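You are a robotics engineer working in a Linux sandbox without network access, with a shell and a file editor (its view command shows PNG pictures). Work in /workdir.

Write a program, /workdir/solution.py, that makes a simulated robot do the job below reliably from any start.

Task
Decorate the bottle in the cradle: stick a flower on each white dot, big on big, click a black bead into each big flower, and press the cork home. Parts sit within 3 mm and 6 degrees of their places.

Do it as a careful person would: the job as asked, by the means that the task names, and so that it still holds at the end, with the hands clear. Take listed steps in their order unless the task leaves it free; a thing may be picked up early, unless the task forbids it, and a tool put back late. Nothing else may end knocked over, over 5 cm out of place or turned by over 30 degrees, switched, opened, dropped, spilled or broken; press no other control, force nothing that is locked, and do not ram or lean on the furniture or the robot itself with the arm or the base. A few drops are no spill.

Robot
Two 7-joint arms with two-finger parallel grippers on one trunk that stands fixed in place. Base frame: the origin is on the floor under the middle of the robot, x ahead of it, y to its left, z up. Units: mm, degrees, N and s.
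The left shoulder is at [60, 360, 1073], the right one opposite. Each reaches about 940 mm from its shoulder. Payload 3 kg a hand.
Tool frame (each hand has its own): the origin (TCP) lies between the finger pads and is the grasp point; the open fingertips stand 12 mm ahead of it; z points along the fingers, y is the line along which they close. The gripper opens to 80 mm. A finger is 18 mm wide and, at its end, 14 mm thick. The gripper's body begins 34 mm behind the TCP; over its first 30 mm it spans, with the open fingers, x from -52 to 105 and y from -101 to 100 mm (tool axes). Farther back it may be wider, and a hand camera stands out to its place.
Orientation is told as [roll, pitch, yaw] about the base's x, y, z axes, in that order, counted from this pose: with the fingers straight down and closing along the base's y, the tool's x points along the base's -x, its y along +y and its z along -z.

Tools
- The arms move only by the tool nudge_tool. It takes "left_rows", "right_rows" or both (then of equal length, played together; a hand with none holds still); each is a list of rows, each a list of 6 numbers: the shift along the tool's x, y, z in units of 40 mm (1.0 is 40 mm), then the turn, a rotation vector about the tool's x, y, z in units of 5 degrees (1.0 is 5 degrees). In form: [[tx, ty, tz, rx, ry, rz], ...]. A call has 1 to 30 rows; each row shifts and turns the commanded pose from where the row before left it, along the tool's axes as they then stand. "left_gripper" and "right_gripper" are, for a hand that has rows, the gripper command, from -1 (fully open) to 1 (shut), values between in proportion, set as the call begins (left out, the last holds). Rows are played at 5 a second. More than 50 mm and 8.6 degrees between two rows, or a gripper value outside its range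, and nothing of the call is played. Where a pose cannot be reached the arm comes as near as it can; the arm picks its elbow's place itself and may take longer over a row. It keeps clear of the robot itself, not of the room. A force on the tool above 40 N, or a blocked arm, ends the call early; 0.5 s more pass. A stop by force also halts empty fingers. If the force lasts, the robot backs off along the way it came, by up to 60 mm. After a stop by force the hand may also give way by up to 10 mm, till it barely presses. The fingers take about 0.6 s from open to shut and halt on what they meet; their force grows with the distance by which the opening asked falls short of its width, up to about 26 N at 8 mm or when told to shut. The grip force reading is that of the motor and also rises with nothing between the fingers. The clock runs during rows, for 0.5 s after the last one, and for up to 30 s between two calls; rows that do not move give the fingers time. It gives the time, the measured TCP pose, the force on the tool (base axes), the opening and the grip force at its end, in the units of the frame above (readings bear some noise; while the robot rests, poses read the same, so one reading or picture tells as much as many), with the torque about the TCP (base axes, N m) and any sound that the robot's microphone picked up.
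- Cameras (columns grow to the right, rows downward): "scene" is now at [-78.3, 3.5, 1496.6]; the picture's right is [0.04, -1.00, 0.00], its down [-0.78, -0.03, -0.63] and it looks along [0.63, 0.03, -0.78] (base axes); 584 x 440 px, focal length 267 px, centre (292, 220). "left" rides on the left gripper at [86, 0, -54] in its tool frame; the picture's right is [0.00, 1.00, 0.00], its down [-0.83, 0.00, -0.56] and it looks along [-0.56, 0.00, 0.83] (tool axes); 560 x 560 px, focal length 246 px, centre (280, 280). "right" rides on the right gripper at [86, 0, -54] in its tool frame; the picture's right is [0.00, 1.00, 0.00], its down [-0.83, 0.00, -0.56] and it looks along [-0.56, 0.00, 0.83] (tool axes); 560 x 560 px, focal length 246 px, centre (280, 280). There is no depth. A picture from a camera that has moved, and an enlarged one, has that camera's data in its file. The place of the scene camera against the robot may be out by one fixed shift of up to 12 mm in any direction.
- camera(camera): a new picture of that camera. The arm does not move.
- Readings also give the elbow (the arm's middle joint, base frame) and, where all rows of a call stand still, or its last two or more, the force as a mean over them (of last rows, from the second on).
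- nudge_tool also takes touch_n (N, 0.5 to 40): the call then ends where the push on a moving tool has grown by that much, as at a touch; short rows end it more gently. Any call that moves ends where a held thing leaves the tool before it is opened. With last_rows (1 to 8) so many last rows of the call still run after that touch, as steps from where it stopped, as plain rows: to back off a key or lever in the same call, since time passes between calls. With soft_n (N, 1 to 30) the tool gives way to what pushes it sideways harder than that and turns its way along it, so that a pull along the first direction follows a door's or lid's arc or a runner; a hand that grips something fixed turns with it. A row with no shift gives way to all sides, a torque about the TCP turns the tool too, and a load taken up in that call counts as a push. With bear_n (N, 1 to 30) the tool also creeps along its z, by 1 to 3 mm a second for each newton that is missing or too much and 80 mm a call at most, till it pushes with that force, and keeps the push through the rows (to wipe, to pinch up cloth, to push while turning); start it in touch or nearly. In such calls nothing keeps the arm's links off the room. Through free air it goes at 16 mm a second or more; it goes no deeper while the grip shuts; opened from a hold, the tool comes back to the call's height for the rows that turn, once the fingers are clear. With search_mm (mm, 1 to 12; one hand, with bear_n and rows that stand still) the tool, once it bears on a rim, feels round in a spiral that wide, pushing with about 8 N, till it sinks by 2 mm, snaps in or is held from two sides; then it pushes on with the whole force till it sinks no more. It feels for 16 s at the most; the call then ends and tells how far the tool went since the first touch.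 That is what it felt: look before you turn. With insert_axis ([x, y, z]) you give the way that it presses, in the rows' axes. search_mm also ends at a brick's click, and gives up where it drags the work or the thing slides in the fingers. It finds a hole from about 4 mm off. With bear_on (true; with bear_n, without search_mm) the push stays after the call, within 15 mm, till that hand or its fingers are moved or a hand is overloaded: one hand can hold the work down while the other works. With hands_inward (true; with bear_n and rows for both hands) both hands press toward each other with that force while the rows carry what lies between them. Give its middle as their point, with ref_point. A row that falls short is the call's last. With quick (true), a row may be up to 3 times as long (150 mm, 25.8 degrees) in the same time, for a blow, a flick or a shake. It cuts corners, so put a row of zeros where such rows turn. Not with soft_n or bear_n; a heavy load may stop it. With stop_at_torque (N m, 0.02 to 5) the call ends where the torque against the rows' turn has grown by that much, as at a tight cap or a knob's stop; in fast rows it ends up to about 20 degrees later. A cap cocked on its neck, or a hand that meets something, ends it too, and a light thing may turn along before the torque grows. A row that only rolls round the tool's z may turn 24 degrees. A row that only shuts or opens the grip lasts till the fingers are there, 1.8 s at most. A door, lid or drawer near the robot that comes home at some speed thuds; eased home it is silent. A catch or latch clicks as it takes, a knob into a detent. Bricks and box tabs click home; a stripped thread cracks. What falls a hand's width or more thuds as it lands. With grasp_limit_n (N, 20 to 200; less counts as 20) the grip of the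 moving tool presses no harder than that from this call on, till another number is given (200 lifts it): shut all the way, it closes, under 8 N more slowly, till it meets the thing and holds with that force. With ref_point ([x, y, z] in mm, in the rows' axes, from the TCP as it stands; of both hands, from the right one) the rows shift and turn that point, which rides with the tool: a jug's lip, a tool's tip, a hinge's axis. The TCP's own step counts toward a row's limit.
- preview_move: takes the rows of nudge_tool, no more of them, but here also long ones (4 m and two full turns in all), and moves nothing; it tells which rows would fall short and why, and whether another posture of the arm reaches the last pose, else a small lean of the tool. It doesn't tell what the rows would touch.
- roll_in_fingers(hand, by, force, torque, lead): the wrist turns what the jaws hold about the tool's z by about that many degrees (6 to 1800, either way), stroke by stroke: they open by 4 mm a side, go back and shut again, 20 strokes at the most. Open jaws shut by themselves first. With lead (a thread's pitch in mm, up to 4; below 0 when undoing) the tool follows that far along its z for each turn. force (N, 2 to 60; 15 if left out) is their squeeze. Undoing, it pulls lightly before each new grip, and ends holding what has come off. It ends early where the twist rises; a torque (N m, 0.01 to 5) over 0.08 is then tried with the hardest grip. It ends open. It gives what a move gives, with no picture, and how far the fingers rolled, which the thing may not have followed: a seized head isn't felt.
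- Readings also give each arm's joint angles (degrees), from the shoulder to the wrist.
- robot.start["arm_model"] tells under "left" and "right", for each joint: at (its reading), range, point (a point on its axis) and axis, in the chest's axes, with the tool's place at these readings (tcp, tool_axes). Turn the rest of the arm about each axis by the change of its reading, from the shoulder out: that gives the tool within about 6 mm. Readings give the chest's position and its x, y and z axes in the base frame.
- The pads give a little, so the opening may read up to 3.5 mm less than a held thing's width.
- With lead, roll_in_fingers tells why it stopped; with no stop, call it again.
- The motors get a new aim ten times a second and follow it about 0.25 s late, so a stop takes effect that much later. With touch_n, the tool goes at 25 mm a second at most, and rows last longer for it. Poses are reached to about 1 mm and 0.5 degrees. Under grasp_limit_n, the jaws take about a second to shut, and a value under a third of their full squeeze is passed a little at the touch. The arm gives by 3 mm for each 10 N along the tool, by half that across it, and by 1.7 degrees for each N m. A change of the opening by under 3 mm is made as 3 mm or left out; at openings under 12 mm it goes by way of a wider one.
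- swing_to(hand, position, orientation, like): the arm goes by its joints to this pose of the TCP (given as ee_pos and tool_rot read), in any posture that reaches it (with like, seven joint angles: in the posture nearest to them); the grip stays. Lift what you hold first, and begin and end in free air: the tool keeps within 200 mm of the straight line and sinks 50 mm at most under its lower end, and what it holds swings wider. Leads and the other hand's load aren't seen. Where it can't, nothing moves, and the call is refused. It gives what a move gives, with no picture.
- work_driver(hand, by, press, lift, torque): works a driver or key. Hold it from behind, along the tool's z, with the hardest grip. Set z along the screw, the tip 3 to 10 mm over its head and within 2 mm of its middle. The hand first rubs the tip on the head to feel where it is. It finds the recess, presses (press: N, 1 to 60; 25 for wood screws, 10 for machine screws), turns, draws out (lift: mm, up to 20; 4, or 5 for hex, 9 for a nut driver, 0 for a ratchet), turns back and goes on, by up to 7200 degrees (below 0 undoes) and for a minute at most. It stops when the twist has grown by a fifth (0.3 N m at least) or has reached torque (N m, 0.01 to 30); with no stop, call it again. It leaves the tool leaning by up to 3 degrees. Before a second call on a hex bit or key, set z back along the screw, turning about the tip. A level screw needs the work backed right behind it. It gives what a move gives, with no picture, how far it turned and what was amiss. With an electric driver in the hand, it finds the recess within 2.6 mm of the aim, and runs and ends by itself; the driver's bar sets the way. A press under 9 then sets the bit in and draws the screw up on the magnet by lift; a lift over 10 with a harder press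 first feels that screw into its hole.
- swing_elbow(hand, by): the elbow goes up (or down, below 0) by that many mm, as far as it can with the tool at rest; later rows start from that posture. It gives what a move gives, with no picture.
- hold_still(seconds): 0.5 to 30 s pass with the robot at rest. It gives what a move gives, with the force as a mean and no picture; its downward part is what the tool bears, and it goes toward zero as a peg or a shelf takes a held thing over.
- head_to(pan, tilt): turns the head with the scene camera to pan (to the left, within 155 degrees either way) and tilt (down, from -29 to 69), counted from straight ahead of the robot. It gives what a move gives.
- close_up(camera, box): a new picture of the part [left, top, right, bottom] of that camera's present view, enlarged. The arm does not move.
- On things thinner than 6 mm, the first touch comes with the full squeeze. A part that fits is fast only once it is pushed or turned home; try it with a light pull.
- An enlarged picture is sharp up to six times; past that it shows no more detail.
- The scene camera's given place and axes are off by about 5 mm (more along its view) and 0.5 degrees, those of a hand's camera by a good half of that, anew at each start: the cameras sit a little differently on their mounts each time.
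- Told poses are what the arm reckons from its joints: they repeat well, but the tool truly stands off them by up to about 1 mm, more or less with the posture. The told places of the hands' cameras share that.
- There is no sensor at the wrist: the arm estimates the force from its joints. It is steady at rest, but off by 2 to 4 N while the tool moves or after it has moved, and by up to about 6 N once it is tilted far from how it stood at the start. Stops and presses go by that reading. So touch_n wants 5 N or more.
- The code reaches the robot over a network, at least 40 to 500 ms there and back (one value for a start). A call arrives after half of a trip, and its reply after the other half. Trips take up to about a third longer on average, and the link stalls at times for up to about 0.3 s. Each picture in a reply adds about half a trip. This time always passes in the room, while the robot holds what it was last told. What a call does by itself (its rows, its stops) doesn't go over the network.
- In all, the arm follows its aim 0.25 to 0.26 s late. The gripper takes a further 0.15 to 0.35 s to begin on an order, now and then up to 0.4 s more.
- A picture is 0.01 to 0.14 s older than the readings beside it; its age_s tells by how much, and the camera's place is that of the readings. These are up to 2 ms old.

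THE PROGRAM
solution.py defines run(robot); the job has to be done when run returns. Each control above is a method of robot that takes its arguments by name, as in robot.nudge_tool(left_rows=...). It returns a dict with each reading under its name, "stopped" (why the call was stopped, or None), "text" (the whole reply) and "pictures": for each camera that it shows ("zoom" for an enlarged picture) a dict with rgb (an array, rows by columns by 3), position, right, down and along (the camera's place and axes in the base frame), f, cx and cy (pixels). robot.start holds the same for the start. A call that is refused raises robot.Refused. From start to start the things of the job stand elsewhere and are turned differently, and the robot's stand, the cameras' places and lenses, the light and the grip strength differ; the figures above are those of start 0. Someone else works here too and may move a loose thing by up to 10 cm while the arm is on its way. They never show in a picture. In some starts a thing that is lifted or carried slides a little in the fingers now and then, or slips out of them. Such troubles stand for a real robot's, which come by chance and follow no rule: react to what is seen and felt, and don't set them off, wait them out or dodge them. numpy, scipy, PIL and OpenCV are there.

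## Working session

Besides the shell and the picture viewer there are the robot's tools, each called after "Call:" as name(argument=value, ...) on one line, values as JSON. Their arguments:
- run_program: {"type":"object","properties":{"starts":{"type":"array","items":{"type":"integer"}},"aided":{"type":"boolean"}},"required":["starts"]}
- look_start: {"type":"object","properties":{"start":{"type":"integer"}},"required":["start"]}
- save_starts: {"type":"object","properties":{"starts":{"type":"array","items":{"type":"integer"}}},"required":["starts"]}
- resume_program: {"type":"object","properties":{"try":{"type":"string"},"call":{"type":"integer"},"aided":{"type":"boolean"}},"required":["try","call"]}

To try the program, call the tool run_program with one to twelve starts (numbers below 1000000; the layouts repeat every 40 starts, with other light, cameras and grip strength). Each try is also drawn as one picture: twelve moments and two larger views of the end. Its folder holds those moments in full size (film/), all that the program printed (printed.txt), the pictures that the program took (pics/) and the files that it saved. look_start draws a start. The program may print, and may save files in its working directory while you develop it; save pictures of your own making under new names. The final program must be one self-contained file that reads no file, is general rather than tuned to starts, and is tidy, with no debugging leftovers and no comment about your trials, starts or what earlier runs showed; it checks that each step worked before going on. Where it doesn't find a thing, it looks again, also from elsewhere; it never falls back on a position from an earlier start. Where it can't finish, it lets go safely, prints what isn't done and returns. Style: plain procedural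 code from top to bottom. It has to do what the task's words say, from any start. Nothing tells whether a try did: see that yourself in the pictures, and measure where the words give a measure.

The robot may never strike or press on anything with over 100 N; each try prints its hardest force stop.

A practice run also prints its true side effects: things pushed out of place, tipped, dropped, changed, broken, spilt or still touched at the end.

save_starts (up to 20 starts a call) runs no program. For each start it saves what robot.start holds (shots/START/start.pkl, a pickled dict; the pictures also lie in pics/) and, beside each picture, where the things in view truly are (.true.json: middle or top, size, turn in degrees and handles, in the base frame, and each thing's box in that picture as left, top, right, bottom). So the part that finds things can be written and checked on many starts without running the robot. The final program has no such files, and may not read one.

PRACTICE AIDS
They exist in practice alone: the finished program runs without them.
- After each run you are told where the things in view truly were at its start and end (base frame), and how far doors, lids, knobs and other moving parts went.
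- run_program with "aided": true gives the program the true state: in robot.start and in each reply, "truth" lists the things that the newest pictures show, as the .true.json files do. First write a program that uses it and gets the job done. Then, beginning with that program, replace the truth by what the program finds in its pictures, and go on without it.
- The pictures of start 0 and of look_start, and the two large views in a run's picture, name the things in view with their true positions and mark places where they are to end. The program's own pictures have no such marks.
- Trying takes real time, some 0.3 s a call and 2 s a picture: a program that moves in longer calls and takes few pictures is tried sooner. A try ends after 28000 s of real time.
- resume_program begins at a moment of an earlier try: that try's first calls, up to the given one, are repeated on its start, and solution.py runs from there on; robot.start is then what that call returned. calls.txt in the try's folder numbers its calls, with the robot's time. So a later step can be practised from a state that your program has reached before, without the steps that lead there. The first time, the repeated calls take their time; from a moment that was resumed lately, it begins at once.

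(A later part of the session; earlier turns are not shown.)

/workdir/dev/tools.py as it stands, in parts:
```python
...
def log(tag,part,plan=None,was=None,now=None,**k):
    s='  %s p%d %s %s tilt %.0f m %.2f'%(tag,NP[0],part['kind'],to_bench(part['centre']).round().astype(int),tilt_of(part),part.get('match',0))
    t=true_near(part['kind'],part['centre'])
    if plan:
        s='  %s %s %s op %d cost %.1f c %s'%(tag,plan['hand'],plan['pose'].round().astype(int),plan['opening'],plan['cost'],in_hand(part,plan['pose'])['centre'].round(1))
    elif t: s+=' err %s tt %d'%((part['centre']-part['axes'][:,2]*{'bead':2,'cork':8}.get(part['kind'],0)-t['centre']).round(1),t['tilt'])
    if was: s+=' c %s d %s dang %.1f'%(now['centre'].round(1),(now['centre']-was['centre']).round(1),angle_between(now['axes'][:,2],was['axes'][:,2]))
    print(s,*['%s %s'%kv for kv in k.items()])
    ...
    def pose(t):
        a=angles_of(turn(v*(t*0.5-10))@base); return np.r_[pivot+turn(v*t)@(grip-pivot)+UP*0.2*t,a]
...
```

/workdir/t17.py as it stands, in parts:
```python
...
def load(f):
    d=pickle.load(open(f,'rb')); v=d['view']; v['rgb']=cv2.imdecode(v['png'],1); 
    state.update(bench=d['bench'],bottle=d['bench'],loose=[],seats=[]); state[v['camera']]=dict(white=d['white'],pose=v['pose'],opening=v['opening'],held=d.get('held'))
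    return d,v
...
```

Call:
run_program(starts=[64,191,231,42,43,44,45,47,48,56], aided=true)

```text
start 64: the program ran to its end; ended at 1529 s after 824 calls; force stops 0; side effects: none; picture: runs/060_start64/film.png
truly, at the start (base frame, mm): big resin flower middle [633.0, -155.0, 764.0], turned -21.0 degrees; big resin flower middle [583.0, 41.0, 774.0], turned -173.0 degrees; big resin flower middle [759.0, -91.0, 773.0], turned 60.0 degrees; small resin flower middle [587.0, 136.0, 773.0], turned -96.0 degrees; small resin flower middle [695.0, 75.0, 773.0], turned -150.0 degrees; small resin flower middle [712.0, -203.0, 764.0], turned 95.0 degrees; centre bead middle [562.0, 222.0, 775.0], turned -149.0 degrees; centre bead middle [710.0, 387.0, 775.0], turned -125.0 degrees; centre bead middle [543.0, 230.0, 768.0], turned 129.0 degrees; bottle cork middle [704.0, 426.0, 785.0], turned -180.0 degrees; stem-painted bottle middle [700.0, 207.0, 791.0], turned 0.0 degrees; flower project board middle [670.0, 180.0, 776.0], turned -90.0 degrees
truly, at the end (base frame, mm): big resin flower middle [692.0, 162.0, 818.0], turned 107.0 degrees; big resin flower middle [678.0, 209.0, 818.0], turned -175.0 degrees; big resin flower middle [723.0, 194.0, 818.0], turned 18.0 degrees; small resin flower middle [673.0, 127.0, 818.0], turned -61.0 degrees; small resin flower middle [726.0, 149.0, 818.0], turned -80.0 degrees; small resin flower middle [709.0, 116.0, 818.0], turned -168.0 degrees; centre bead middle [723.0, 194.0, 825.0], turned 76.0 degrees; centre bead middle [678.0, 209.0, 825.0], turned -137.0 degrees; centre bead middle [692.0, 162.0, 825.0], turned -159.0 degrees; bottle cork middle [700.0, 298.0, 791.0], turned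 180.0 degrees; stem-painted bottle middle [700.0, 194.0, 791.0], turned 0.0 degrees; flower project board middle [671.0, 166.0, 776.0], turned -90.0 degrees; test card middle [870.0, 410.0, 760.0], turned -85.0 degrees; banding wheel plate middle [1020.0, 210.0, 809.0], turned to -0.0 degrees (shut 0.0, open 180.0); banding wheel middle [1020.0, 210.0, 777.0], turned -90.0 degrees; money plant middle [911.0, -6.0, 842.0], turned -90.0 degrees
truly, parts that move: banding wheel plate turns from 0 (shut) to 180 (open) degrees: -0 at the start, -0 to -0 on the way, -0 at the end; fan vanes turns from 0 (shut) to 180 (open) degrees: 0 at the start, 0 to 0 on the way, 0 at the end; fan speed dial turns from 0 (shut) to 120 (open) degrees: 0 at the start, 0 to 0 on the way, 0 at the end

start 191: the program ran to its end; ended at 1273 s after 865 calls; force stops 0; side effects: none; picture: runs/060_start191/film.png
truly, at the start (base frame, mm): big resin flower middle [749.0, -48.0, 773.0], turned 169.0 degrees; big resin flower middle [837.0, -316.0, 764.0], turned -56.0 degrees; big resin flower middle [695.0, -259.0, 771.0], turned 81.0 degrees; small resin flower middle [848.0, -88.0, 774.0], turned 148.0 degrees; small resin flower middle [706.0, 115.0, 773.0], turned -33.0 degrees; small resin flower middle [685.0, 41.0, 764.0], turned 177.0 degrees; centre bead middle [686.0, 188.0, 766.0], turned 73.0 degrees; centre bead middle [767.0, 44.0, 775.0], turned 123.0 degrees; centre bead middle [793.0, 337.0, 766.0], turned 85.0 degrees; bottle cork middle [854.0, 276.0, 785.0], turned -180.0 degrees; flower project board middle [820.0, 30.0, 776.0], turned -90.0 degrees; stem-painted bottle middle [850.0, 57.0, 791.0], turned 0.0 degrees
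truly, at the end (base frame, mm): big resin flower middle [829.0, 72.0, 817.0], turned 175.0 degrees; big resin flower middle [843.0, 26.0, 817.0], turned 18.0 degrees; big resin flower middle [873.0, 59.0, 818.0], turned -36.0 degrees; small resin flower middle [875.0, 11.0, 817.0], turned 122.0 degrees; small resin flower middle [860.0, -21.0, 818.0], turned -35.0 degrees; small resin flower middle [827.0, -10.0, 817.0], turned 171.0 degrees; centre bead middle [843.0, 26.0, 825.0], turned 179.0 degrees; centre bead middle [873.0, 59.0, 825.0], turned 126.0 degrees; centre bead middle [829.0, 72.0, 825.0], turned -175.0 degrees; bottle cork middle [850.0, 162.0, 791.0], turned -179.0 degrees; stem-painted bottle middle [851.0, 57.0, 791.0], turned 1.0 degrees; flower project board middle [821.0, 30.0, 776.0], turned -90.0 degrees; money plant middle [1061.0, -156.0, 842.0], turned -90.0 degrees; plant jar middle [1046.0, -143.0, 804.0], turned -90.0 degrees; test card middle [1020.0, 260.0, 760.0], turned -85.0 degrees; banding wheel plate middle [1170.0, 60.0, 809.0], turned to -0.0 degrees (shut 0.0, open 180.0)
truly, parts that move: banding wheel plate turns from 0 (shut) to 180 (open) degrees: -0 at the start, -0 to -0 on the way, -0 at the end; fan vanes turns from 0 (shut) to 180 (open) degrees: 0 at the start, 0 to 0 on the way, 0 at the end; fan speed dial turns from 0 (shut) to 120 (open) degrees: 0 at the start, 0 to 0 on the way, 0 at the end

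start 231: the program ran to its end; ended at 1684 s after 1044 calls; force stops 0; side effects: none; picture: runs/060_start231/film.png
truly, at the start (base frame, mm): big resin flower middle [749.0, -48.0, 773.0], turned 169.0 degrees; big resin flower middle [837.0, -316.0, 764.0], turned -56.0 degrees; big resin flower middle [695.0, -259.0, 771.0], turned 81.0 degrees; small resin flower middle [848.0, -88.0, 774.0], turned 148.0 degrees; small resin flower middle [706.0, 115.0, 773.0], turned -33.0 degrees; small resin flower middle [685.0, 41.0, 764.0], turned 177.0 degrees; centre bead middle [686.0, 188.0, 766.0], turned 73.0 degrees; centre bead middle [767.0, 44.0, 775.0], turned 123.0 degrees; centre bead middle [793.0, 337.0, 766.0], turned 85.0 degrees; bottle cork middle [854.0, 276.0, 785.0], turned -180.0 degrees; stem-painted bottle middle [850.0, 57.0, 791.0], turned 0.0 degrees; flower project board middle [820.0, 30.0, 776.0], turned -90.0 degrees
truly, at the end (base frame, mm): big resin flower middle [828.0, 71.0, 817.0], turned 174.0 degrees; big resin flower middle [842.0, 26.0, 817.0], turned 17.0 degrees; big resin flower middle [873.0, 57.0, 817.0], turned 29.0 degrees; small resin flower middle [825.0, -10.0, 817.0], turned -12.0 degrees; small resin flower middle [857.0, -22.0, 817.0], turned -29.0 degrees; small resin flower middle [875.0, 10.0, 817.0], turned 169.0 degrees; centre bead middle [842.0, 26.0, 825.0], turned -179.0 degrees; centre bead middle [873.0, 57.0, 825.0], turned 129.0 degrees; centre bead middle [828.0, 71.0, 825.0], turned -170.0 degrees; bottle cork middle [850.0, 161.0, 791.0], turned 180.0 degrees; stem-painted bottle middle [849.0, 57.0, 791.0], turned 0.0 degrees; flower project board middle [821.0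, 30.0, 776.0], turned -90.0 degrees; money plant middle [1061.0, -156.0, 842.0], turned -90.0 degrees; plant jar middle [1046.0, -143.0, 804.0], turned -90.0 degrees; test card middle [1020.0, 260.0, 760.0], turned -85.0 degrees; banding wheel plate middle [1170.0, 60.0, 809.0], turned to -0.0 degrees (shut 0.0, open 180.0)
truly, parts that move: banding wheel plate turns from 0 (shut) to 180 (open) degrees: -0 at the start, -0 to -0 on the way, -0 at the end; fan vanes turns from 0 (shut) to 180 (open) degrees: 0 at the start, 0 to 0 on the way, 0 at the end; fan speed dial turns from 0 (shut) to 120 (open) degrees: 0 at the start, 0 to 0 on the way, 0 at the end

start 42: the program ran to its end; ended at 1140 s after 740 calls; force stops 0; side effects: none; picture: runs/060_start42/film.png
truly, at the start (base frame, mm): big resin flower middle [616.0, -177.0, 764.0], turned 68.0 degrees; big resin flower middle [642.0, -117.0, 773.0], turned 29.0 degrees; big resin flower middle [456.0, 134.0, 773.0], turned 21.0 degrees; small resin flower middle [521.0, 243.0, 773.0], turned 128.0 degrees; small resin flower middle [500.0, 36.0, 775.0], turned -102.0 degrees; small resin flower middle [521.0, 158.0, 773.0], turned -58.0 degrees; centre bead middle [469.0, 222.0, 775.0], turned -15.0 degrees; centre bead middle [522.0, 360.0, 775.0], turned -28.0 degrees; centre bead middle [506.0, 82.0, 775.0], turned -15.0 degrees; bottle cork middle [604.0, 426.0, 785.0], turned -180.0 degrees; stem-painted bottle middle [600.0, 207.0, 791.0], turned 0.0 degrees; flower project board middle [570.0, 180.0, 776.0], turned -90.0 degrees; money plant middle [811.0, -6.0, 842.0], turned -90.0 degrees; plant jar middle [796.0, 8.0, 804.0], turned -90.0 degrees; test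 card middle [770.0, 410.0, 760.0], turned -85.0 degrees; flowered bottle middle [845.0, -137.0, 782.0], turned 15.0 degrees
truly, at the end (base frame, mm): big resin flower middle [591.0, 154.0, 818.0], turned 138.0 degrees; big resin flower middle [622.0, 186.0, 818.0], turned 29.0 degrees; big resin flower middle [578.0, 201.0, 818.0], turned 18.0 degrees; small resin flower middle [573.0, 120.0, 818.0], turned 77.0 degrees; small resin flower middle [607.0, 107.0, 818.0], turned -78.0 degrees; small resin flower middle [625.0, 138.0, 818.0], turned -55.0 degrees; centre bead middle [622.0, 186.0, 825.0], turned 100.0 degrees; centre bead middle [578.0, 201.0, 825.0], turned 179.0 degrees; centre bead middle [591.0, 154.0, 825.0], turned 152.0 degrees; bottle cork middle [601.0, 290.0, 791.0], turned 179.0 degrees; stem-painted bottle middle [600.0, 185.0, 791.0], turned -1.0 degrees; flower project board middle [570.0, 156.0, 776.0], turned -90.0 degrees; test card middle [770.0, 410.0, 760.0], turned -85.0 degrees; banding wheel plate middle [920.0, 210.0, 809.0], turned to -0.0 degrees (shut 0.0, open 180.0); banding wheel middle [920.0, 210.0, 777.0], turned -90.0 degrees; money plant middle [811.0, -6.0, 842.0], turned -90.0 degrees
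truly, parts that move: banding wheel plate turns from 0 (shut) to 180 (open) degrees: -0 at the start, -0 to -0 on the way, -0 at the end; fan vanes turns from 0 (shut) to 180 (open) degrees: 0 at the start, 0 to 0 on the way, 0 at the end; fan speed dial turns from 0 (shut) to 120 (open) degrees: 0 at the start, 0 to 0 on the way, 0 at the end

start 43: the program ran to its end; ended at 1340 s after 709 calls; force stops 0; side effects: none; picture: runs/060_start43/film.png
truly, at the start (base frame, mm): big resin flower middle [627.0, -200.0, 773.0], turned 169.0 degrees; big resin flower middle [763.0, -122.0, 773.0], turned 127.0 degrees; big resin flower middle [800.0, -155.0, 775.0], turned -22.0 degrees; small resin flower middle [590.0, -178.0, 764.0], turned 106.0 degrees; small resin flower middle [604.0, -138.0, 773.0], turned -61.0 degrees; small resin flower middle [718.0, -252.0, 773.0], turned 176.0 degrees; centre bead middle [600.0, 116.0, 775.0], turned -83.0 degrees; centre bead middle [472.0, 85.0, 775.0], turned -130.0 degrees; centre bead middle [460.0, 141.0, 775.0], turned 122.0 degrees; bottle cork middle [515.0, 128.0, 785.0], turned -134.0 degrees; test card middle [643.0, 234.0, 760.0], turned -40.0 degrees; fan vanes middle [821.0, 368.0, 959.0], turned to 0.0 degrees (shut 0.0, open 180.0); fan middle [794.0, 413.0, 909.0], turned 31.0 degrees; fan speed dial middle [827.0, 358.0, 807.0], turned to 0.0 degrees (shut 0.0, open 120.0); rubber stamp middle [502.0, 573.0, 856.0], turned -35.0 degrees; stem-painted bottle middle [666.0, -30.0, 791.0], turned 45.0 degrees
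truly, at the end (base frame, mm): big resin flower middle [692.0, -68.0, 818.0], turned -174.0 degrees; big resin flower middle [650.0, -44.0, 818.0], turned 147.0 degrees; big resin flower middle [691.0, -24.0, 818.0], turned 30.0 degrees; small resin flower middle [704.0, -105.0, 818.0], turned 123.0 degrees; small resin flower middle [727.0, -55.0, 818.0], turned -72.0 degrees; small resin flower middle [736.0, -90.0, 818.0], turned -175.0 degrees; centre bead middle [691.0, -24.0, 825.0], turned 137.0 degrees; centre bead middle [692.0, -68.0, 825.0], turned -97.0 degrees; centre bead middle [650.0, -44.0, 825.0], turned -105.0 degrees; bottle cork middle [602.0, 34.0, 791.0], turned -135.0 degrees; stem-painted bottle middle [675.0, -40.0, 791.0], turned 45.0 degrees; flower project board middle [677.0, -82.0, 776.0], turned -45.0 degrees; test card middle [643.0, 234.0, 760.0], turned -40.0 degrees; banding wheel plate middle [891.0, 198.0, 809.0], turned to -0.0 degrees (shut 0.0, open 180.0); banding wheel middle [891.0, 198.0, 777.0], turned -45.0 degrees; money plant middle [967.0, -32.0, 842.0], turned -45.0 degrees
truly, parts that move: fan vanes turns from 0 (shut) to 180 (open) degrees: 0 at the start, 0 to 0 on the way, 0 at the end; fan speed dial turns from 0 (shut) to 120 (open) degrees: 0 at the start, 0 to 0 on the way, 0 at the end; ink pad lid turns from 0 (shut) to 150 (open) degrees: -0 at the start, -0 to -0 on the way, -0 at the end; banding wheel plate turns from 0 (shut) to 180 (open) degrees: -0 at the start, -0 to -0 on the way, -0 at the end

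start 44: the program ran to its end; ended at 1266 s after 711 calls; force stops 0; side effects: none; picture: runs/060_start44/film.png
truly, at the start (base frame, mm): big resin flower middle [718.0, -107.0, 774.0], turned -85.0 degrees; big resin flower middle [900.0, -261.0, 764.0], turned -56.0 degrees; big resin flower middle [702.0, -224.0, 774.0], turned 49.0 degrees; small resin flower middle [583.0, -81.0, 773.0], turned -54.0 degrees; small resin flower middle [805.0, -63.0, 773.0], turned -108.0 degrees; small resin flower middle [617.0, -225.0, 764.0], turned 79.0 degrees; centre bead middle [345.0, 97.0, 775.0], turned -121.0 degrees; centre bead middle [509.0, 214.0, 775.0], turned 24.0 degrees; centre bead middle [652.0, -256.0, 766.0], turned 79.0 degrees; bottle cork middle [479.0, 163.0, 785.0], turned -135.0 degrees; test card middle [608.0, 269.0, 760.0], turned -40.0 degrees; stem-painted bottle middle [631.0, 5.0, 791.0], turned 45.0 degrees; fan vanes middle [786.0, 403.0, 959.0], turned to 0.0 degrees (shut 0.0, open 180.0); flower project board middle [629.0, -35.0, 776.0], turned -45.0 degrees; fan middle [759.0, 448.0, 909.0], turned 31.0 degrees
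truly, at the end (base frame, mm): big resin flower middle [617.0, -9.0, 818.0], turned -45.0 degrees; big resin flower middle [659.0, -32.0, 818.0], turned -95.0 degrees; big resin flower middle [659.0, 13.0, 818.0], turned 49.0 degrees; small resin flower middle [695.0, -19.0, 818.0], turned -71.0 degrees; small resin flower middle [671.0, -70.0, 818.0], turned -47.0 degrees; small resin flower middle [704.0, -54.0, 818.0], turned 134.0 degrees; centre bead middle [617.0, -9.0, 825.0], turned -126.0 degrees; centre bead middle [659.0, 13.0, 825.0], turned 73.0 degrees; centre bead middle [659.0, -32.0, 825.0], turned -116.0 degrees; bottle cork middle [569.0, 70.0, 791.0], turned -135.0 degrees; stem-painted bottle middle [642.0, -4.0, 791.0], turned 45.0 degrees; flower project board middle [643.0, -45.0, 776.0], turned -45.0 degrees; test card middle [608.0, 269.0, 760.0], turned -40.0 degrees; banding wheel plate middle [856.0, 233.0, 809.0], turned to -0.0 degrees (shut 0.0, open 180.0); banding wheel middle [856.0, 233.0, 777.0], turned -45.0 degrees; money plant middle [931.0, 3.0, 842.0], turned -45.0 degrees
truly, parts that move: fan vanes turns from 0 (shut) to 180 (open) degrees: 0 at the start, 0 to 0 on the way, 0 at the end; ink pad lid turns from 0 (shut) to 150 (open) degrees: -0 at the start, -0 to -0 on the way, -0 at the end; banding wheel plate turns from 0 (shut) to 180 (open) degrees: -0 at the start, -0 to -0 on the way, -0 at the end; fan speed dial turns from 0 (shut) to 120 (open) degrees: 0 at the start, 0 to 0 on the way, 0 at the end

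start 45: the program ran to its end; ended at 1287 s after 713 calls; force stops 0; side effects: none; picture: runs/060_start45/film.png
truly, at the start (base frame, mm): big resin flower middle [559.0, -145.0, 773.0], turned 116.0 degrees; big resin flower middle [923.0, -354.0, 764.0], turned 59.0 degrees; big resin flower middle [658.0, -287.0, 773.0], turned -154.0 degrees; small resin flower middle [873.0, -211.0, 773.0], turned 164.0 degrees; small resin flower middle [746.0, -181.0, 775.0], turned 59.0 degrees; small resin flower middle [687.0, -201.0, 773.0], turned 31.0 degrees; centre bead middle [568.0, -190.0, 775.0], turned 87.0 degrees; centre bead middle [420.0, -95.0, 766.0], turned 26.0 degrees; centre bead middle [473.0, -147.0, 766.0], turned -46.0 degrees; bottle cork middle [479.0, 93.0, 785.0], turned -134.0 degrees; stem-painted bottle middle [631.0, -65.0, 791.0], turned 45.0 degrees; flower project board middle [629.0, -106.0, 776.0], turned -45.0 degrees; fan vanes middle [786.0, 333.0, 959.0], turned to 0.0 degrees (shut 0.0, open 180.0); banding wheel plate middle [856.0, 163.0, 809.0], turned to -0.0 degrees (shut 0.0, open 180.0); money plant middle [931.0, -67.0, 842.0], turned -45.0 degrees; test card middle [608.0, 198.0, 760.0], turned -40.0 degrees
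truly, at the end (base frame, mm): big resin flower middle [614.0, -79.0, 818.0], turned 114.0 degrees; big resin flower middle [656.0, -102.0, 818.0], turned 6.0 degrees; big resin flower middle [655.0, -58.0, 818.0], turned -156.0 degrees; small resin flower middle [701.0, -125.0, 818.0], turned -162.0 degrees; small resin flower middle [668.0, -140.0, 818.0], turned 47.0 degrees; small resin flower middle [692.0, -88.0, 818.0], turned 84.0 degrees; centre bead middle [655.0, -58.0, 825.0], turned 64.0 degrees; centre bead middle [614.0, -79.0, 825.0], turned -119.0 degrees; centre bead middle [656.0, -102.0, 825.0], turned -134.0 degrees; bottle cork middle [566.0, -1.0, 791.0], turned -135.0 degrees; stem-painted bottle middle [640.0, -74.0, 791.0], turned 45.0 degrees; flower project board middle [641.0, -117.0, 776.0], turned -45.0 degrees; test card middle [608.0, 198.0, 760.0], turned -40.0 degrees; banding wheel plate middle [856.0, 163.0, 809.0], turned to -0.0 degrees (shut 0.0, open 180.0); banding wheel middle [856.0, 163.0, 777.0], turned -45.0 degrees; money plant middle [931.0, -67.0, 842.0], turned -45.0 degrees
truly, parts that move: fan vanes turns from 0 (shut) to 180 (open) degrees: 0 at the start, 0 to 0 on the way, 0 at the end; banding wheel plate turns from 0 (shut) to 180 (open) degrees: -0 at the start, -0 to -0 on the way, -0 at the end; ink pad lid turns from 0 (shut) to 150 (open) degrees: -0 at the start, -0 to -0 on the way, -0 at the end; fan speed dial turns from 0 (shut) to 120 (open) degrees: 0 at the start, 0 to 0 on the way, 0 at the end

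start 47: the program ran to its end; ended at 926 s after 675 calls; force stops 0; side effects: none; picture: runs/060_start47/film.png
truly, at the start (base frame, mm): big resin flower middle [465.0, -189.0, 773.0], turned 104.0 degrees; big resin flower middle [434.0, -86.0, 764.0], turned 150.0 degrees; big resin flower middle [495.0, -369.0, 764.0], turned 119.0 degrees; small resin flower middle [581.0, -196.0, 775.0], turned -100.0 degrees; small resin flower middle [516.0, -13.0, 773.0], turned -46.0 degrees; small resin flower middle [434.0, -24.0, 764.0], turned 104.0 degrees; centre bead middle [541.0, 253.0, 775.0], turned -139.0 degrees; centre bead middle [541.0, 151.0, 775.0], turned -158.0 degrees; centre bead middle [654.0, 240.0, 775.0], turned -117.0 degrees; bottle cork middle [604.0, 226.0, 785.0], turned -180.0 degrees; test card middle [770.0, 210.0, 760.0], turned -85.0 degrees; money plant middle [811.0, -206.0, 842.0], turned -90.0 degrees; stem-painted bottle middle [600.0, 7.0, 791.0], turned 0.0 degrees; flower project board middle [570.0, -20.0, 776.0], turned -90.0 degrees; plant jar middle [796.0, -193.0, 804.0], turned -90.0 degrees; fan vanes middle [991.0, 179.0, 959.0], turned to 0.0 degrees (shut 0.0, open 180.0)
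truly, at the end (base frame, mm): big resin flower middle [622.0, -8.0, 818.0], turned 100.0 degrees; big resin flower middle [578.0, 6.0, 818.0], turned 146.0 degrees; big resin flower middle [593.0, -41.0, 818.0], turned 150.0 degrees; small resin flower middle [574.0, -75.0, 818.0], turned -101.0 degrees; small resin flower middle [627.0, -54.0, 818.0], turned -48.0 degrees; small resin flower middle [608.0, -87.0, 818.0], turned 103.0 degrees; centre bead middle [578.0, 6.0, 825.0], turned 168.0 degrees; centre bead middle [622.0, -8.0, 825.0], turned 97.0 degrees; centre bead middle [593.0, -41.0, 825.0], turned 142.0 degrees; bottle cork middle [601.0, 96.0, 791.0], turned 180.0 degrees; stem-painted bottle middle [600.0, -9.0, 791.0], turned 0.0 degrees; flower project board middle [571.0, -37.0, 776.0], turned -90.0 degrees; test card middle [770.0, 210.0, 760.0], turned -85.0 degrees; banding wheel plate middle [920.0, 10.0, 809.0], turned to -0.0 degrees (shut 0.0, open 180.0); banding wheel middle [920.0, 10.0, 777.0], turned -90.0 degrees; money plant middle [811.0, -206.0, 842.0], turned -90.0 degrees
truly, parts that move: fan vanes turns from 0 (shut) to 180 (open) degrees: 0 at the start, 0 to 0 on the way, 0 at the end; banding wheel plate turns from 0 (shut) to 180 (open) degrees: -0 at the start, -0 to -0 on the way, -0 at the end; fan speed dial turns from 0 (shut) to 120 (open) degrees: 0 at the start, 0 to 0 on the way, 0 at the end

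start 48: the program ran to its end; ended at 1213 s after 731 calls; force stops 0; side effects: none; picture: runs/060_start48/film.png
truly, at the start (base frame, mm): big resin flower middle [632.0, -159.0, 775.0], turned 5.0 degrees; big resin flower middle [629.0, -58.0, 774.0], turned -44.0 degrees; big resin flower middle [659.0, -218.0, 775.0], turned 53.0 degrees; small resin flower middle [796.0, -201.0, 764.0], turned 178.0 degrees; small resin flower middle [412.0, -42.0, 773.0], turned -87.0 degrees; small resin flower middle [684.0, -321.0, 764.0], turned 172.0 degrees; bottle cork middle [373.0, 199.0, 785.0], turned -134.0 degrees; fan vanes middle [680.0, 439.0, 959.0], turned to 0.0 degrees (shut 0.0, open 180.0); test card middle [502.0, 304.0, 760.0], turned -40.0 degrees; banding wheel plate middle [749.0, 269.0, 809.0], turned to -0.0 degrees (shut 0.0, open 180.0); stem-painted bottle middle [525.0, 41.0, 791.0], turned 45.0 degrees; fan middle [653.0, 484.0, 909.0], turned 31.0 degrees; fan speed dial middle [686.0, 429.0, 807.0], turned to 0.0 degrees (shut 0.0, open 120.0); banding wheel middle [749.0, 269.0, 777.0], turned -45.0 degrees; flower project board middle [523.0, 0.0, 776.0], turned -45.0 degrees; money plant middle [825.0, 39.0, 842.0], turned -45.0 degrees
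truly, at the end (base frame, mm): big resin flower middle [550.0, 46.0, 818.0], turned 12.0 degrees; big resin flower middle [508.0, 26.0, 818.0], turned -38.0 degrees; big resin flower middle [551.0, 1.0, 818.0], turned -169.0 degrees; small resin flower middle [562.0, -34.0, 818.0], turned -162.0 degrees; small resin flower middle [584.0, 15.0, 818.0], turned -121.0 degrees; small resin flower middle [595.0, -21.0, 818.0], turned -66.0 degrees; centre bead middle [550.0, 46.0, 825.0], turned 73.0 degrees; centre bead middle [508.0, 26.0, 825.0], turned -167.0 degrees; centre bead middle [551.0, 1.0, 825.0], turned -119.0 degrees; bottle cork middle [461.0, 104.0, 791.0], turned -136.0 degrees; stem-painted bottle middle [534.0, 30.0, 791.0], turned 44.0 degrees; flower project board middle [534.0, -11.0, 776.0], turned -45.0 degrees; test card middle [502.0, 304.0, 760.0], turned -40.0 degrees; banding wheel plate middle [749.0, 269.0, 809.0], turned to -0.0 degrees (shut 0.0, open 180.0); banding wheel middle [749.0, 269.0, 777.0], turned -45.0 degrees; money plant middle [825.0, 39.0, 842.0], turned -45.0 degrees
truly, parts that move: fan vanes turns from 0 (shut) to 180 (open) degrees: 0 at the start, 0 to 0 on the way, 0 at the end; banding wheel plate turns from 0 (shut) to 180 (open) degrees: -0 at the start, -0 to -0 on the way, -0 at the end; fan speed dial turns from 0 (shut) to 120 (open) degrees: 0 at the start, 0 to 0 on the way, 0 at the end; ink pad lid turns from 0 (shut) to 150 (open) degrees: -0 at the start, -0 to -0 on the way, -0 at the end

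start 56: the program ran to its end; ended at 1002 s after 673 calls; force stops 0; side effects: none; picture: runs/060_start56/film.png
truly, at the start (base frame, mm): big resin flower middle [634.0, -209.0, 774.0], turned -173.0 degrees; big resin flower middle [730.0, -384.0, 769.0], turned 70.0 degrees; big resin flower middle [633.0, -86.0, 773.0], turned -62.0 degrees; small resin flower middle [805.0, -441.0, 764.0], turned -180.0 degrees; small resin flower middle [677.0, -182.0, 773.0], turned 55.0 degrees; small resin flower middle [621.0, -270.0, 773.0], turned -138.0 degrees; centre bead middle [678.0, 204.0, 775.0], turned -69.0 degrees; centre bead middle [792.0, 195.0, 775.0], turned -110.0 degrees; centre bead middle [618.0, -175.0, 775.0], turned -99.0 degrees; bottle cork middle [754.0, 176.0, 785.0], turned -180.0 degrees; stem-painted bottle middle [750.0, -43.0, 791.0], turned 0.0 degrees; flower project board middle [720.0, -70.0, 776.0], turned -90.0 degrees
truly, at the end (base frame, mm): big resin flower middle [774.0, -30.0, 818.0], turned -154.0 degrees; big resin flower middle [743.0, -63.0, 818.0], turned 74.0 degrees; big resin flower middle [729.0, -17.0, 818.0], turned -100.0 degrees; small resin flower middle [760.0, -109.0, 818.0], turned -179.0 degrees; small resin flower middle [779.0, -77.0, 818.0], turned 164.0 degrees; small resin flower middle [727.0, -99.0, 818.0], turned -130.0 degrees; centre bead middle [729.0, -17.0, 825.0], turned -174.0 degrees; centre bead middle [743.0, -63.0, 825.0], turned -163.0 degrees; centre bead middle [774.0, -30.0, 825.0], turned 161.0 degrees; bottle cork middle [747.0, 73.0, 791.0], turned -178.0 degrees; stem-painted bottle middle [750.0, -31.0, 791.0], turned 2.0 degrees; flower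 project board middle [721.0, -80.0, 776.0], turned -90.0 degrees; test card middle [920.0, 160.0, 760.0], turned -85.0 degrees; banding wheel plate middle [1070.0, -40.0, 809.0], turned to -0.0 degrees (shut 0.0, open 180.0); banding wheel middle [1070.0, -40.0, 777.0], turned -90.0 degrees; money plant middle [961.0, -256.0, 842.0], turned -90.0 degrees
truly, parts that move: banding wheel plate turns from 0 (shut) to 180 (open) degrees: -0 at the start, -0 to -0 on the way, -0 at the end; fan vanes turns from 0 (shut) to 180 (open) degrees: 0 at the start, 0 to 0 on the way, 0 at the end; fan speed dial turns from 0 (shut) to 120 (open) degrees: 0 at the start, 0 to 0 on the way, 0 at the end
```

```bash
cd /workdir; for d in runs/060_*; do echo $d; grep -v "^  \|^Trace\|^Refused\|^swing\|felt\|^closer\|^far" $d/out.txt | sed 's/ z26 t0//g; s/ z34 t0//g; s/small v/s/g; s/big v/b/g' | cut -c1-170 | uniq -c | sed 's/^ *1 / /'; done; python3 t38.py runs/060_start191 runs/060_start231 | cut -c1-200
```

```text
runs/060_start191
 slid big [-0.6 -0.2] by [-0.6 -0.5] home 1 after own
 slid small [ 1.3 -2.1] by [ 0.9 -0.5] home 1 after own
 off small [ 1.7 -2.8] by [ 0.4 -0.7] home 1 after own
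 slid small [ 0.1 -2.8] by [-0.  -0.8] home 1 after own
 slid small [ 0.8 -0.7] by [ 0.1 -1.9] home 1 after own
 HOME 1111111111 tries [1, 1, 1, 6, 4, 2, 2, 2, 2, 1] real 1325
 FINAL bi 1.4, bi 0.1, bi 1.3 z27 t0, sm 3.1, sm 1.2 z27 t0, sm 1.5, be 0.1, be 1.3, be 1.4, cork [-104.     0.8    0. ] t90 y180
 LIE [-0.2  0.4] [-0.7 -0.3] [ 0.4 -0. ] [ 0.2 -2.8] [0.6 1.5] [0.1 0.4]
 JOLT -5 [ 0. -0.] [0.1 0. ] [0.  0.1] [0.  0.2] [-0.   0.1] [-0.  0.]
runs/060_start231
 ! fill: the flower did not get down to its dot
 ! fill: the right arm was stopped: stopped in row 10 (right hand): the held thing left the tool; t
 ! put_aside: the small flower is not between the fingers
 ! fill: the flower did not get down to its dot
 off small [-0.6  3.1] by [-0.5  0.9] home 1 after bead
 ! fill: the flower did not stay on the middle of its dot
 off small [0.1 3. ] by [-0.1  0.1] home 1 after own
 HOME 1111111111 tries [1, 1, 1, 4, 8, 2, 2, 2, 2, 1] real 1597
 FINAL bi 0.5, bi 0.9, bi 0.4, sm 1.7, sm 1.4, sm 2.3, be 0.9, be 0.4, be 0.5, cork [-104.    0.    0.] t90 y180
 LIE [0.2 0.6] [0.4 0.4] [-0.4  0.3] [ 0.8 -1.8] [0.7 2. ] [0.5 0.2]
 JOLT -5 [-0.3 -0.1] [-0.2 -0. ] [-0.1  0. ] [-0.1  0. ] [ 0.  -0.1] [0.1 0. ]
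runs/060_start42
 slid small [ 0.6 -0.9] by [-0.1 -1. ] home 1 after own
 slid small [-0.3  0.3] by [-0.4 -0.7] home 1 after own
 slid small [-0.4  1. ] by [-0.1  0.9] home 1 after small
 slid small [-0.3  0.1] by [ 0.1 -0.9] home 1 after own
 HOME 1111111111 tries [1, 1, 1, 3, 5, 2, 2, 2, 2, 1] real 1182
 FINAL bi 0.9, bi 1.5, bi 0.8, sm 0.7, sm 0.4, sm 1.4, be 1.5, be 0.8, be 0.9, cork [-104.    0.    0.] t90 y180
 TILT None None [61, 61, 61, 61, 61, 61, 29] b-8 HELD, b22 HELD, b-22 HELD, s-26 HELD, s8 HELD, s26 HELD
runs/060_start43
 slid small [-0.1  0.1] by [-0.5 -0.7] home 1 after own
 HOME 1111111111 tries [1, 1, 1, 2, 3, 2, 2, 2, 2, 1] real 1318
 FINAL bi 0.8, bi 1.2 z27 t0, bi 1.4, sm 0.3, sm 0.4, sm 0.9, be 1.4, be 0.8, be 1.2, cork [-104.7   -0.     0. ] t90 y180
 TILT None None [57, 57, 57, 57, 57, 57, 33] b-7 HELD, b-21 HELD, b22 HELD, s-25 HELD, s27 HELD, s8 HELD
runs/060_start44
 slid small [ 0.4 -0.2] by [-0.3 -0.7] home 1 after own
 HOME 1111111111 tries [1, 1, 1, 2, 3, 2, 2, 2, 2, 1] real 1264
 FINAL bi 0.6 z27 t0, bi 0.7, bi 0.6, sm 1.4, sm 1.5, sm 1.0, be 0.6, be 0.6, be 0.7, cork [-104.     0.3    0. ] t90 y180
 TILT None None [59, 59, 59, 59, 59, 59, 31] b-22 HELD, b-8 HELD, b23 HELD, s26 HELD, s-27 HELD, s8 HELD
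runs/060_start45
 slid small [ 0.5 -0. ] by [-0.5 -0.6] home 1 after own
 off big [2.1 0.9] by [0.3 0.1] home 1 after bead
 HOME 1111111111 tries [1, 1, 3, 2, 3, 2, 2, 2, 2, 1] real 1300
 FINAL bi 0.6, bi 0.8, bi 0.7, sm 0.9, sm 0.7, sm 0.8, be 0.7, be 0.6, be 0.8, cork [-103.9    0.7    0. ] t90 y180
 TILT None None [59, 59, 59, 59, 59, 59, 31] b-22 HELD, b-7 HELD, b23 HELD, s8 HELD, s-26 HELD, s28 HELD
runs/060_start47
 slid small [-0.6  0.1] by [-0.7 -0.1] home 1 after cork
 HOME 1111111111 tries [1, 1, 1, 3, 2, 2, 2, 2, 2, 1] real 973
 FINAL bi 1.3 z27 t0, bi 0.5, bi 1.3, sm 0.5, sm 0.7, sm 1.4, be 0.5, be 1.3, be 1.3, cork [-104.    0.    0.] t90 y180
 TILT None None [59, 59, 59, 59, 59, 59, 31] b22 HELD, b-22 HELD, b-8 HELD, s-26 HELD, s27 HELD, s7 HELD
runs/060_start48
 HOME 1111111111 tries [1, 1, 1, 2, 2, 2, 2, 2, 2, 1] real 1219
 FINAL bi 0.4, bi 2.2, bi 0.3, sm 2.3, sm 2.3, sm 1.0, be 0.4, be 2.2, be 0.3, cork [-104.7   -0.     0. ] t90 y180
 TILT None None [61, 61, 61, 61, 61, 61, 29] b23 HELD, b-20 HELD, b-8 HELD, s-24 HELD, s25 HELD, s9 HELD
runs/060_start56
 HOME 1111111111 tries [1, 1, 1, 2, 2, 2, 2, 2, 2, 1] real 1032
 FINAL bi 0.4, bi 0.5, bi 0.9, sm 1.8, sm 0.5, sm 0.5, be 0.9, be 0.5, be 0.4, cork [-104.    0.    0.] t90 y180
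 TILT None None [43, 43, 43, 43, 43, 43, 47] b23 HELD, b-8 HELD, b-21 HELD, s7 HELD, s27 HELD, s-26 HELD
runs/060_start64
 ! fill: the left arm was stopped: stopped in row 11 (left hand): the held thing left the tool; the
 ! put_aside: the big flower is not between the fingers
 ! fill: the left arm was stopped: stopped in row 4 (left hand): the held thing left the tool; the 
 ! put_aside: the big flower is not between the fingers
 slid small [-0.8 -1.3] by [-0.8 -0.8] home 1 after own
 HOME 1111111111 tries [1, 1, 1, 3, 2, 2, 2, 2, 2, 1] real 1448
 FINAL bi 0.5, bi 0.8 z27 t0, bi 0.8, sm 0.5, sm 2.1, sm 1.3, be 0.8, be 0.8, be 0.5, cork [-104.    0.    0.] t90 y180
 TILT None None [61, 61, 61, 61, 61, 61, 29] b-8 HELD, b-22 HELD, b23 HELD, s-26 HELD, s26 HELD, s9 HELD
runs/060_start191
   small [48. 27. 22.] try 0  r[0,45,-122] c[0.2 0.3 0. ] rel[ 0.3 -0.1 -0. ] B=[ 0.4 -1.6]
   small [48. 27. 22.] try 1  P[0, 40, 204] d-0.0 B=[ 1.3 -2.1]
   small [47. 27. 22.] try 2  P[0, 40, 204] d0.1 B=[ 1.7 -2.8]
   small [47. 28. 22.] try 3  l[0,45,-195] c[-0.1 0.4 -0. ] rel[-0.2 0.2 -0. ] B=[ 0.2 -2. ]
   small [47. 27. 22.] try 4  P[0, 40, -204] d-0.0 B=[ 0.1 -2.8]
   small [47. 27. 22.] try 5  P[0, 40, -204] d-0.4
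   small [ 67. -26. 22.] try 0   l[0,35,-164] c[ 0.1 0. -0. ] rel[-0.3 0.1 -0. ] F=[0.7 1.1]
   small [ 67. -26. 22.] try 1   P[0, 30, -204] d0.4 F=[ 0.8 -0.7]
   small [ 67. -26. 22.] try 2   r[0,50,-139] c[ 0. -0.3 -0. ] rel[-0. -0. -0.] B=[ 0.  -2.3] F=[0.3 1.8]
   small [ 67. -25. 22.] try 3   P[0, 30, 198] d-0.4 B=[ 0.3 -2.7]
runs/060_start231
   small [48. 27. 22.] try 0  r[0,50,-122] !thing left the tool; t !ot between the fingers
   small [48. 27. 22.] try 1  l[0,40,-165] c[1.3 0.5 0. ] !ot get down to its dot
   small [47. 27. 22.] try 2  l[0,40,-220] c[ 0.2 -0. -0. ] rel[ 0.1 -0.2 -0. ] B=[ 0.5 -2. ]
   small [47. 27. 22.] try 3  P[0, 40, -204] d-0.4
   small [ 67. -26. 22.] try 0   r[0,20,-77] c[ 0.2 0.3 -0. ] rel[ 0.2 0.3 -0. ] F=[-0.2  2.1]
   small [ 67. -26. 22.] try 1   P[0, 30, 204] d-0.6
   bead [ 1. 22. 31.] try 0  F=[-0.6  3.1]
   small [ 67. -26. 22.] try 2   r[0,-35,31] c[-0.8 -1.  0. ] c[0.5 0.5 0. ] rel[0.9 0.7 0.1] ! the middle of its dot F=[0.4 1. ]
   small [ 67. -27. 22.] try 3   r[0,30,210] c[ 0.7 0.4 -0. ] rel[ 0.9 0.1 -0. ] F=[0.2 2.9]
   small [ 67. -27. 22.] try 4   P[0, 30, 204] d-0.5
   small [ 67. -28. 22.] try 5   l[0,-35,23] c[0.5 0.7 0. ] rel[-0.6 1.2 0.1] F=[-1.6  0.3]
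   small [ 67. -27. 22.] try 6   l[0,45,-161] c[ 0.2 -0.2 -0. ] rel[ 0.4 -0.5 -0. ] F=[0.5 2. ]
   small [ 67. -27. 22.] try 7   P[0, 30, -204] d-0.4
```

```bash
cd /workdir; cat > t39.py <<'E'
import sys,re,numpy as np
for d in sys.argv[1:]:
    L=open(d+'/log.txt').read().split('\n'); cur=''; rows=[]
    for l in L:
        if l.startswith('SEAT'): cur=l
        num=lambda l:[float(x) for x in re.findall(r'-?\d+\.?\d*(?:e-?\d+)?',l)]
        if 'press pose' in l: pose=num(l); rows=[]
        if l.startswith('     push'): rows.append(num(l)[1:7])
        if 'give' in l and cur.startswith('SEAT small') and re.search(r'2[5678]\.',cur[10:24]):
            r=np.array(rows); k=max(0,np.argmax(r[:,5]>2.5)-1); g=num(l)
            print(d[9:],'F' if '-2' in cur[10:24] else 'B',int(pose[4]),int(pose[5]),'aim err',(r[k,:2]-pose[:2]).round(1),'drift',(g[3:5]-r[k,:2]).round(1),'f',r[-1,3:].round(1),'give',g[:3], 'n',len(r)-k)
E
python3 t39.py runs/059_start{31,71,111} runs/060_start{191,231}
```

```text
start31 B 40 -204 aim err [0.5 0.2] drift [-0.1  0.1] f [ 0.9  1.  15.2] give [-1.9, 1.0, -11.3] n 8
start31 F 30 -204 aim err [ 0.6 -0.2] drift [-0.7  0.1] f [-0.8 -0.5 14.2] give [-0.9, 0.8, -8.4] n 5
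start31 B 40 -204 aim err [0.2 0.2] drift [-0.5  0.1] f [ 0.9 -0.9 15.1] give [-1.6, 0.5, -12.2] n 8
start31 B 40 204 aim err [0.6 0.1] drift [-1.2 -0.8] f [ 0.4  0.3 15.2] give [-1.6, -0.3, -11.2] n 7
start71 B 40 204 aim err [-0.1  1.4] drift [-0.1 -1. ] f [ 0.4 -1.  14.9] give [-1.2, -0.3, -10.0] n 7
start71 B 40 204 aim err [0.4 0.3] drift [-0.4  0.1] f [-1.   0.6 14.1] give [-2.2, -0.2, -13.9] n 6
start71 F 30 -204 aim err [0.2 0.8] drift [-0.3  0. ] f [-0.2  0.9 14.6] give [-0.7, 1.1, -9.9] n 5
start71 F 30 204 aim err [0.2 0.2] drift [-0.2 -0.1] f [ 1.3  1.3 14.7] give [-2.3, -0.3, -11.9] n 5
start71 B 40 -204 aim err [ 0.2 -0.2] drift [-0.5  0.7] f [-0.4 -0.1 14.7] give [-1.3, 0.4, -11.8] n 7
start71 B 40 -204 aim err [0.2 0.1] drift [-0.4  0.7] f [ 0.6  0.8 15.2] give [-1.2, 0.7, -11.7] n 6
start71 B 40 -204 aim err [-0.1  0.2] drift [0.  0.5] f [ 0.2  0.  15.4] give [-1.4, 0.7, -10.4] n 7
start71 B 40 -204 aim err [ 1.4 -0.4] drift [-0.5  0.2] f [ 0.1  0.3 14.9] give [-1.8, 0.3, -12.0] n 6
start111 B 40 204 aim err [0.4 0.7] drift [-0.5 -0.4] f [ 1.  -1.1 14.2] give [-1.2, -0.8, -10.9] n 6
start111 F 30 -204 aim err [0.3 0.3] drift [-0.8  0.2] f [-1.2  0.7 14.2] give [-0.0, 0.8, -7.9] n 5
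start111 B 40 -204 aim err [0.1 0. ] drift [-0.5  0.3] f [ 0.6  1.2 15.1] give [-0.5, 0.4, -10.5] n 7
start111 B 40 -204 aim err [0.1 0. ] drift [0.  0.3] f [ 1.5 -0.5 15. ] give [-1.8, 0.1, -10.4] n 6
start191 B 40 204 aim err [-0.4  0.7] drift [ 0.2 -0.1] f [-1.1 -1.4 13.5] give [-1.3, -0.9, -10.1] n 5
start191 B 40 204 aim err [0.  0.2] drift [0.2 0.2] f [ 0.4  0.1 13.5] give [-1.2, 0.2, -10.0] n 5
start191 B 40 -204 aim err [0.1 0.2] drift [-0.8  0.2] f [-0.6  0.7 13.7] give [-1.2, 0.1, -11.1] n 5
start191 B 40 -204 aim err [0.2 0.1] drift [0.1 0.1] f [-1.7  0.3 13.2] give [-1.6, 0.6, -11.1] n 5
start191 F 30 -204 aim err [ 0.  -0.5] drift [-1.5 -0.5] f [-1.5 -1.  14.4] give [-0.8, 0.7, -10.3] n 6
start191 F 30 198 aim err [0.3 0.2] drift [-0.2 -0.1] f [ 1.6  0.1 14.1] give [-0.7, -0.9, -9.5] n 5
start231 B 40 -204 aim err [0.4 0.1] drift [-0.1  0.1] f [ 0.9  0.4 13.2] give [-0.5, 0.7, -8.9] n 5
start231 F 30 204 aim err [0.3 0. ] drift [-0.2  0.1] f [-0.7 -1.  14. ] give [-0.6, -0.1, -10.3] n 5
start231 F 30 204 aim err [-0.1 -0.3] drift [-0.1  0. ] f [ 0.7  0.3 13.5] give [-1.5, -0.9, -11.3] n 6
start231 F 30 -204 aim err [-0.6 -0.7] drift [-0.2  0.1] f [ 0.8  0.7 13.5] give [-1.1, 1.4, -11.2] n 5
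```

```bash
cd /workdir; cat > t40.py <<'E'
import pickle,glob,sys,re,numpy as np
d=sys.argv[1]; last=None
for f in sorted(glob.glob(d+'/d_*.pkl')):
    T=pickle.load(open(f,'rb'))['truth']
    s=sorted([tuple(int(x) for x in t['centre']) for t in T if t['name'].startswith('small')])
    if s!=last: print(f.split('/')[-1][2:-4],s)
    last=s
E
python3 t40.py runs/059_start151 | head -60 | cut -c1-120; grep -n "^SEAT\|^# \|stage\|  plan\|  via\|hover" runs/059_start151/log.txt | sed -n 14,62p | cut -c1-150
```

```text
022_held [(685, 41, 764), (706, 115, 773), (848, -88, 774)]
066_held [(685, 41, 764), (706, 115, 773), (849, 1, 840)]
068_contact [(685, 41, 764), (706, 115, 773), (875, 11, 818)]
069_contact [(685, 41, 764), (706, 115, 773), (875, 10, 818)]
071_check [(685, 41, 764), (706, 115, 773), (874, 11, 817)]
075_held [(685, 41, 764), (706, 115, 773), (851, 19, 839)]
077_check [(685, 41, 764), (706, 115, 773), (768, -142, 775)]
083_held [(685, 41, 764), (706, 115, 773), (853, 21, 839)]
085_contact [(685, 41, 764), (706, 115, 773), (874, 9, 819)]
086_contact [(685, 41, 764), (706, 115, 773), (874, 10, 819)]
088_check [(685, 41, 764), (706, 115, 773), (955, -11, 764)]
095_held [(706, 115, 773), (851, 22, 839), (955, -11, 764)]
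097_check [(706, 115, 773), (771, 118, 773), (955, -11, 764)]
103_held [(706, 115, 773), (854, 21, 840), (955, -11, 764)]
105_contact [(706, 115, 773), (875, 11, 818), (955, -11, 764)]
107_check [(706, 115, 773), (875, 11, 817), (955, -11, 764)]
108_check [(706, 115, 773), (874, 11, 817), (955, -11, 764)]
111_held [(706, 115, 773), (853, 0, 840), (955, -11, 764)]
113_contact [(706, 115, 773), (875, 11, 818), (955, -11, 764)]
114_contact [(706, 115, 773), (875, 10, 818), (955, -11, 764)]
116_check [(706, 115, 773), (875, 10, 817), (955, -11, 764)]
122_held [(802, -13, 841), (875, 10, 817), (955, -11, 764)]
124_contact [(826, -10, 818), (875, 10, 818), (955, -11, 764)]
126_check [(826, -8, 817), (874, 14, 817), (955, -11, 764)]
130_held [(803, -15, 840), (874, 14, 817), (955, -11, 764)]
132_contact [(825, -5, 818), (874, 14, 817), (955, -11, 764)]
134_check [(825, -5, 817), (874, 14, 817), (955, -11, 764)]
640_held [(840, 7, 840), (874, 14, 817), (955, -11, 764)]
642_contact [(823, -6, 818), (874, 14, 817), (955, -11, 764)]
644_check [(823, -6, 817), (874, 14, 817), (955, -11, 764)]
648_held [(793, -8, 840), (874, 14, 817), (955, -11, 764)]
650_contact [(825, -5, 818), (874, 14, 817), (955, -11, 764)]
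652_check [(825, -5, 817), (874, 14, 817), (955, -11, 764)]
684_beadin [(825, -5, 817), (873, 14, 817), (955, -11, 764)]
694_check [(826, -10, 817), (875, 9, 817), (955, -11, 764)]
105:SEAT big [-0. 23. 22.] try 1 t 325
106:  plan left [ 870   60  828    0   40 -198] op 33 cost 6.2 c [-5.9 -0.8  9.7]
107:  hover p45 big [-2 21 26] tilt 0 m 0.89 err [ 0.5  0.9 -0.9] tt 0
117:SEAT big [-1. 23. 22.] try 2 t 361
133:SEAT big [32. -9. 22.] try 0 t 387
136:  plan right [ 834 -316  775    0   30  142] op 33 cost 5.4 c [-3.4 -0.8 10.9]
137:  hover p55 big [374 -16 -26] tilt 0 m 0.94 err [-0.5 -0.4  0.1] tt 0
148:SEAT big [33. -8. 22.] try 1 t 435
166:SEAT small [48. 27. 22.] try 0 t 463
168:  plan right [ 845  -91  785    0   50 -122] op 23 cost 6.9 c [-6.4  0.5 10.4]
171:  hover p65 small [146  -3 -17] tilt 0 m 0.91 err [-0.4  0.1 -0.2] tt 4
181:# ! fill: the flower did not stay on the middle of its dot
191:# off small [ 0.4 -2.7] by False home 0 after own
193:SEAT small [48. 27. 22.] try 1 t 548
194:  plan left [ 872   10  828    0   45 -200] op 23 cost 5.8 c [-6.4 -0.5  9.3]
195:  hover p74 small [47 24 26] tilt 0 m 0.88 err [-0.   0.2 -0.4] tt 0
200:# ! fill: the flower did not get down to its dot
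202:# swing left [ 116   57 -150  150   25   83  -50] away False
210:SEAT small [47. 26. 22.] try 2 t 601
212:  plan left [ 767 -142  787    0   35 -199] op 23 cost 8.2 c [-5.6 -0.5 10.4]
214:  hover p82 small [199 -82 -16] tilt 0 m 0.91 err [ 0.6  1.1 -0.5] tt 0
222:# ! fill: the flower did not stay on the middle of its dot
229:SEAT small [47. 26. 22.] try 3 t 663
233:  plan left [ 683   42  776    0   45 -166] op 23 cost 8.5 c [-6.7  0.5  9.6]
234:  hover p94 small [  16 -166  -26] tilt 1 m 0.76 err [-0.   0.9  0.7] tt 0
239:# ! fill: the flower did not get down to its dot
248:SEAT small [47. 26. 22.] try 4 t 735
250:  plan left [ 770  120  785    0   35 -220] op 23 cost 9.5 c [-5.5  0.5 10.2]
251:  hover p102 small [-60 -80 -17] tilt 0 m 0.87 err [-0.4  0.7  0.1] tt 0
263:SEAT small [47. 26. 22.] try 5 t 776
280:# off small [-0.6 -3.2] by [-0.7 -1.8] home 1 after own
281:SEAT small [47. 26. 22.] try 6 t 803
282:  plan right [871  11 828   0  40 194] op 23 cost 9.5 c [-4.8 -0.5 10.7]
284:  hover p110 small [47 23 26] tilt 1 m 0.82 err [-0.7  0.3 -0.4] tt 0
297:SEAT small [48. 26. 22.] try 7 t 852
314:SEAT small [ 68. -27.  22.] try 0 t 879
317:  plan left [ 706  114  785    0   30 -123] op 23 cost 4.9 c [-4.9 -0.5 10.6]
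318:  hover p121 small [ -57 -145  -17] tilt 0 m 0.87 err [-0.1 -0.   0.2] tt 0
325:# ! fill: the flower did not stay on the middle of its dot
336:# off small [3.2 3. ] by False home 0 after own
338:SEAT small [ 67. -28.  22.] try 1 t 937
339:  plan right [824  -8 828   0  25 222] op 23 cost 4.3 c [-4.1  0.6 10.2]
340:  hover p129 small [ 70 -25  26] tilt 1 m 0.70 err [-1.  -0.2 -0.4] tt 0
353:SEAT small [ 68. -27.  22.] try 2 t 971
371:SEAT small [80.  7. 22.] try 0 t 994
389:# ! fill: no loose small flower was found
398:SEAT small [80.  7. 22.] try 1 t 1135
416:# ! fill: no loose small flower was found
425:SEAT small [80.  7. 22.] try 2 t 1274
```

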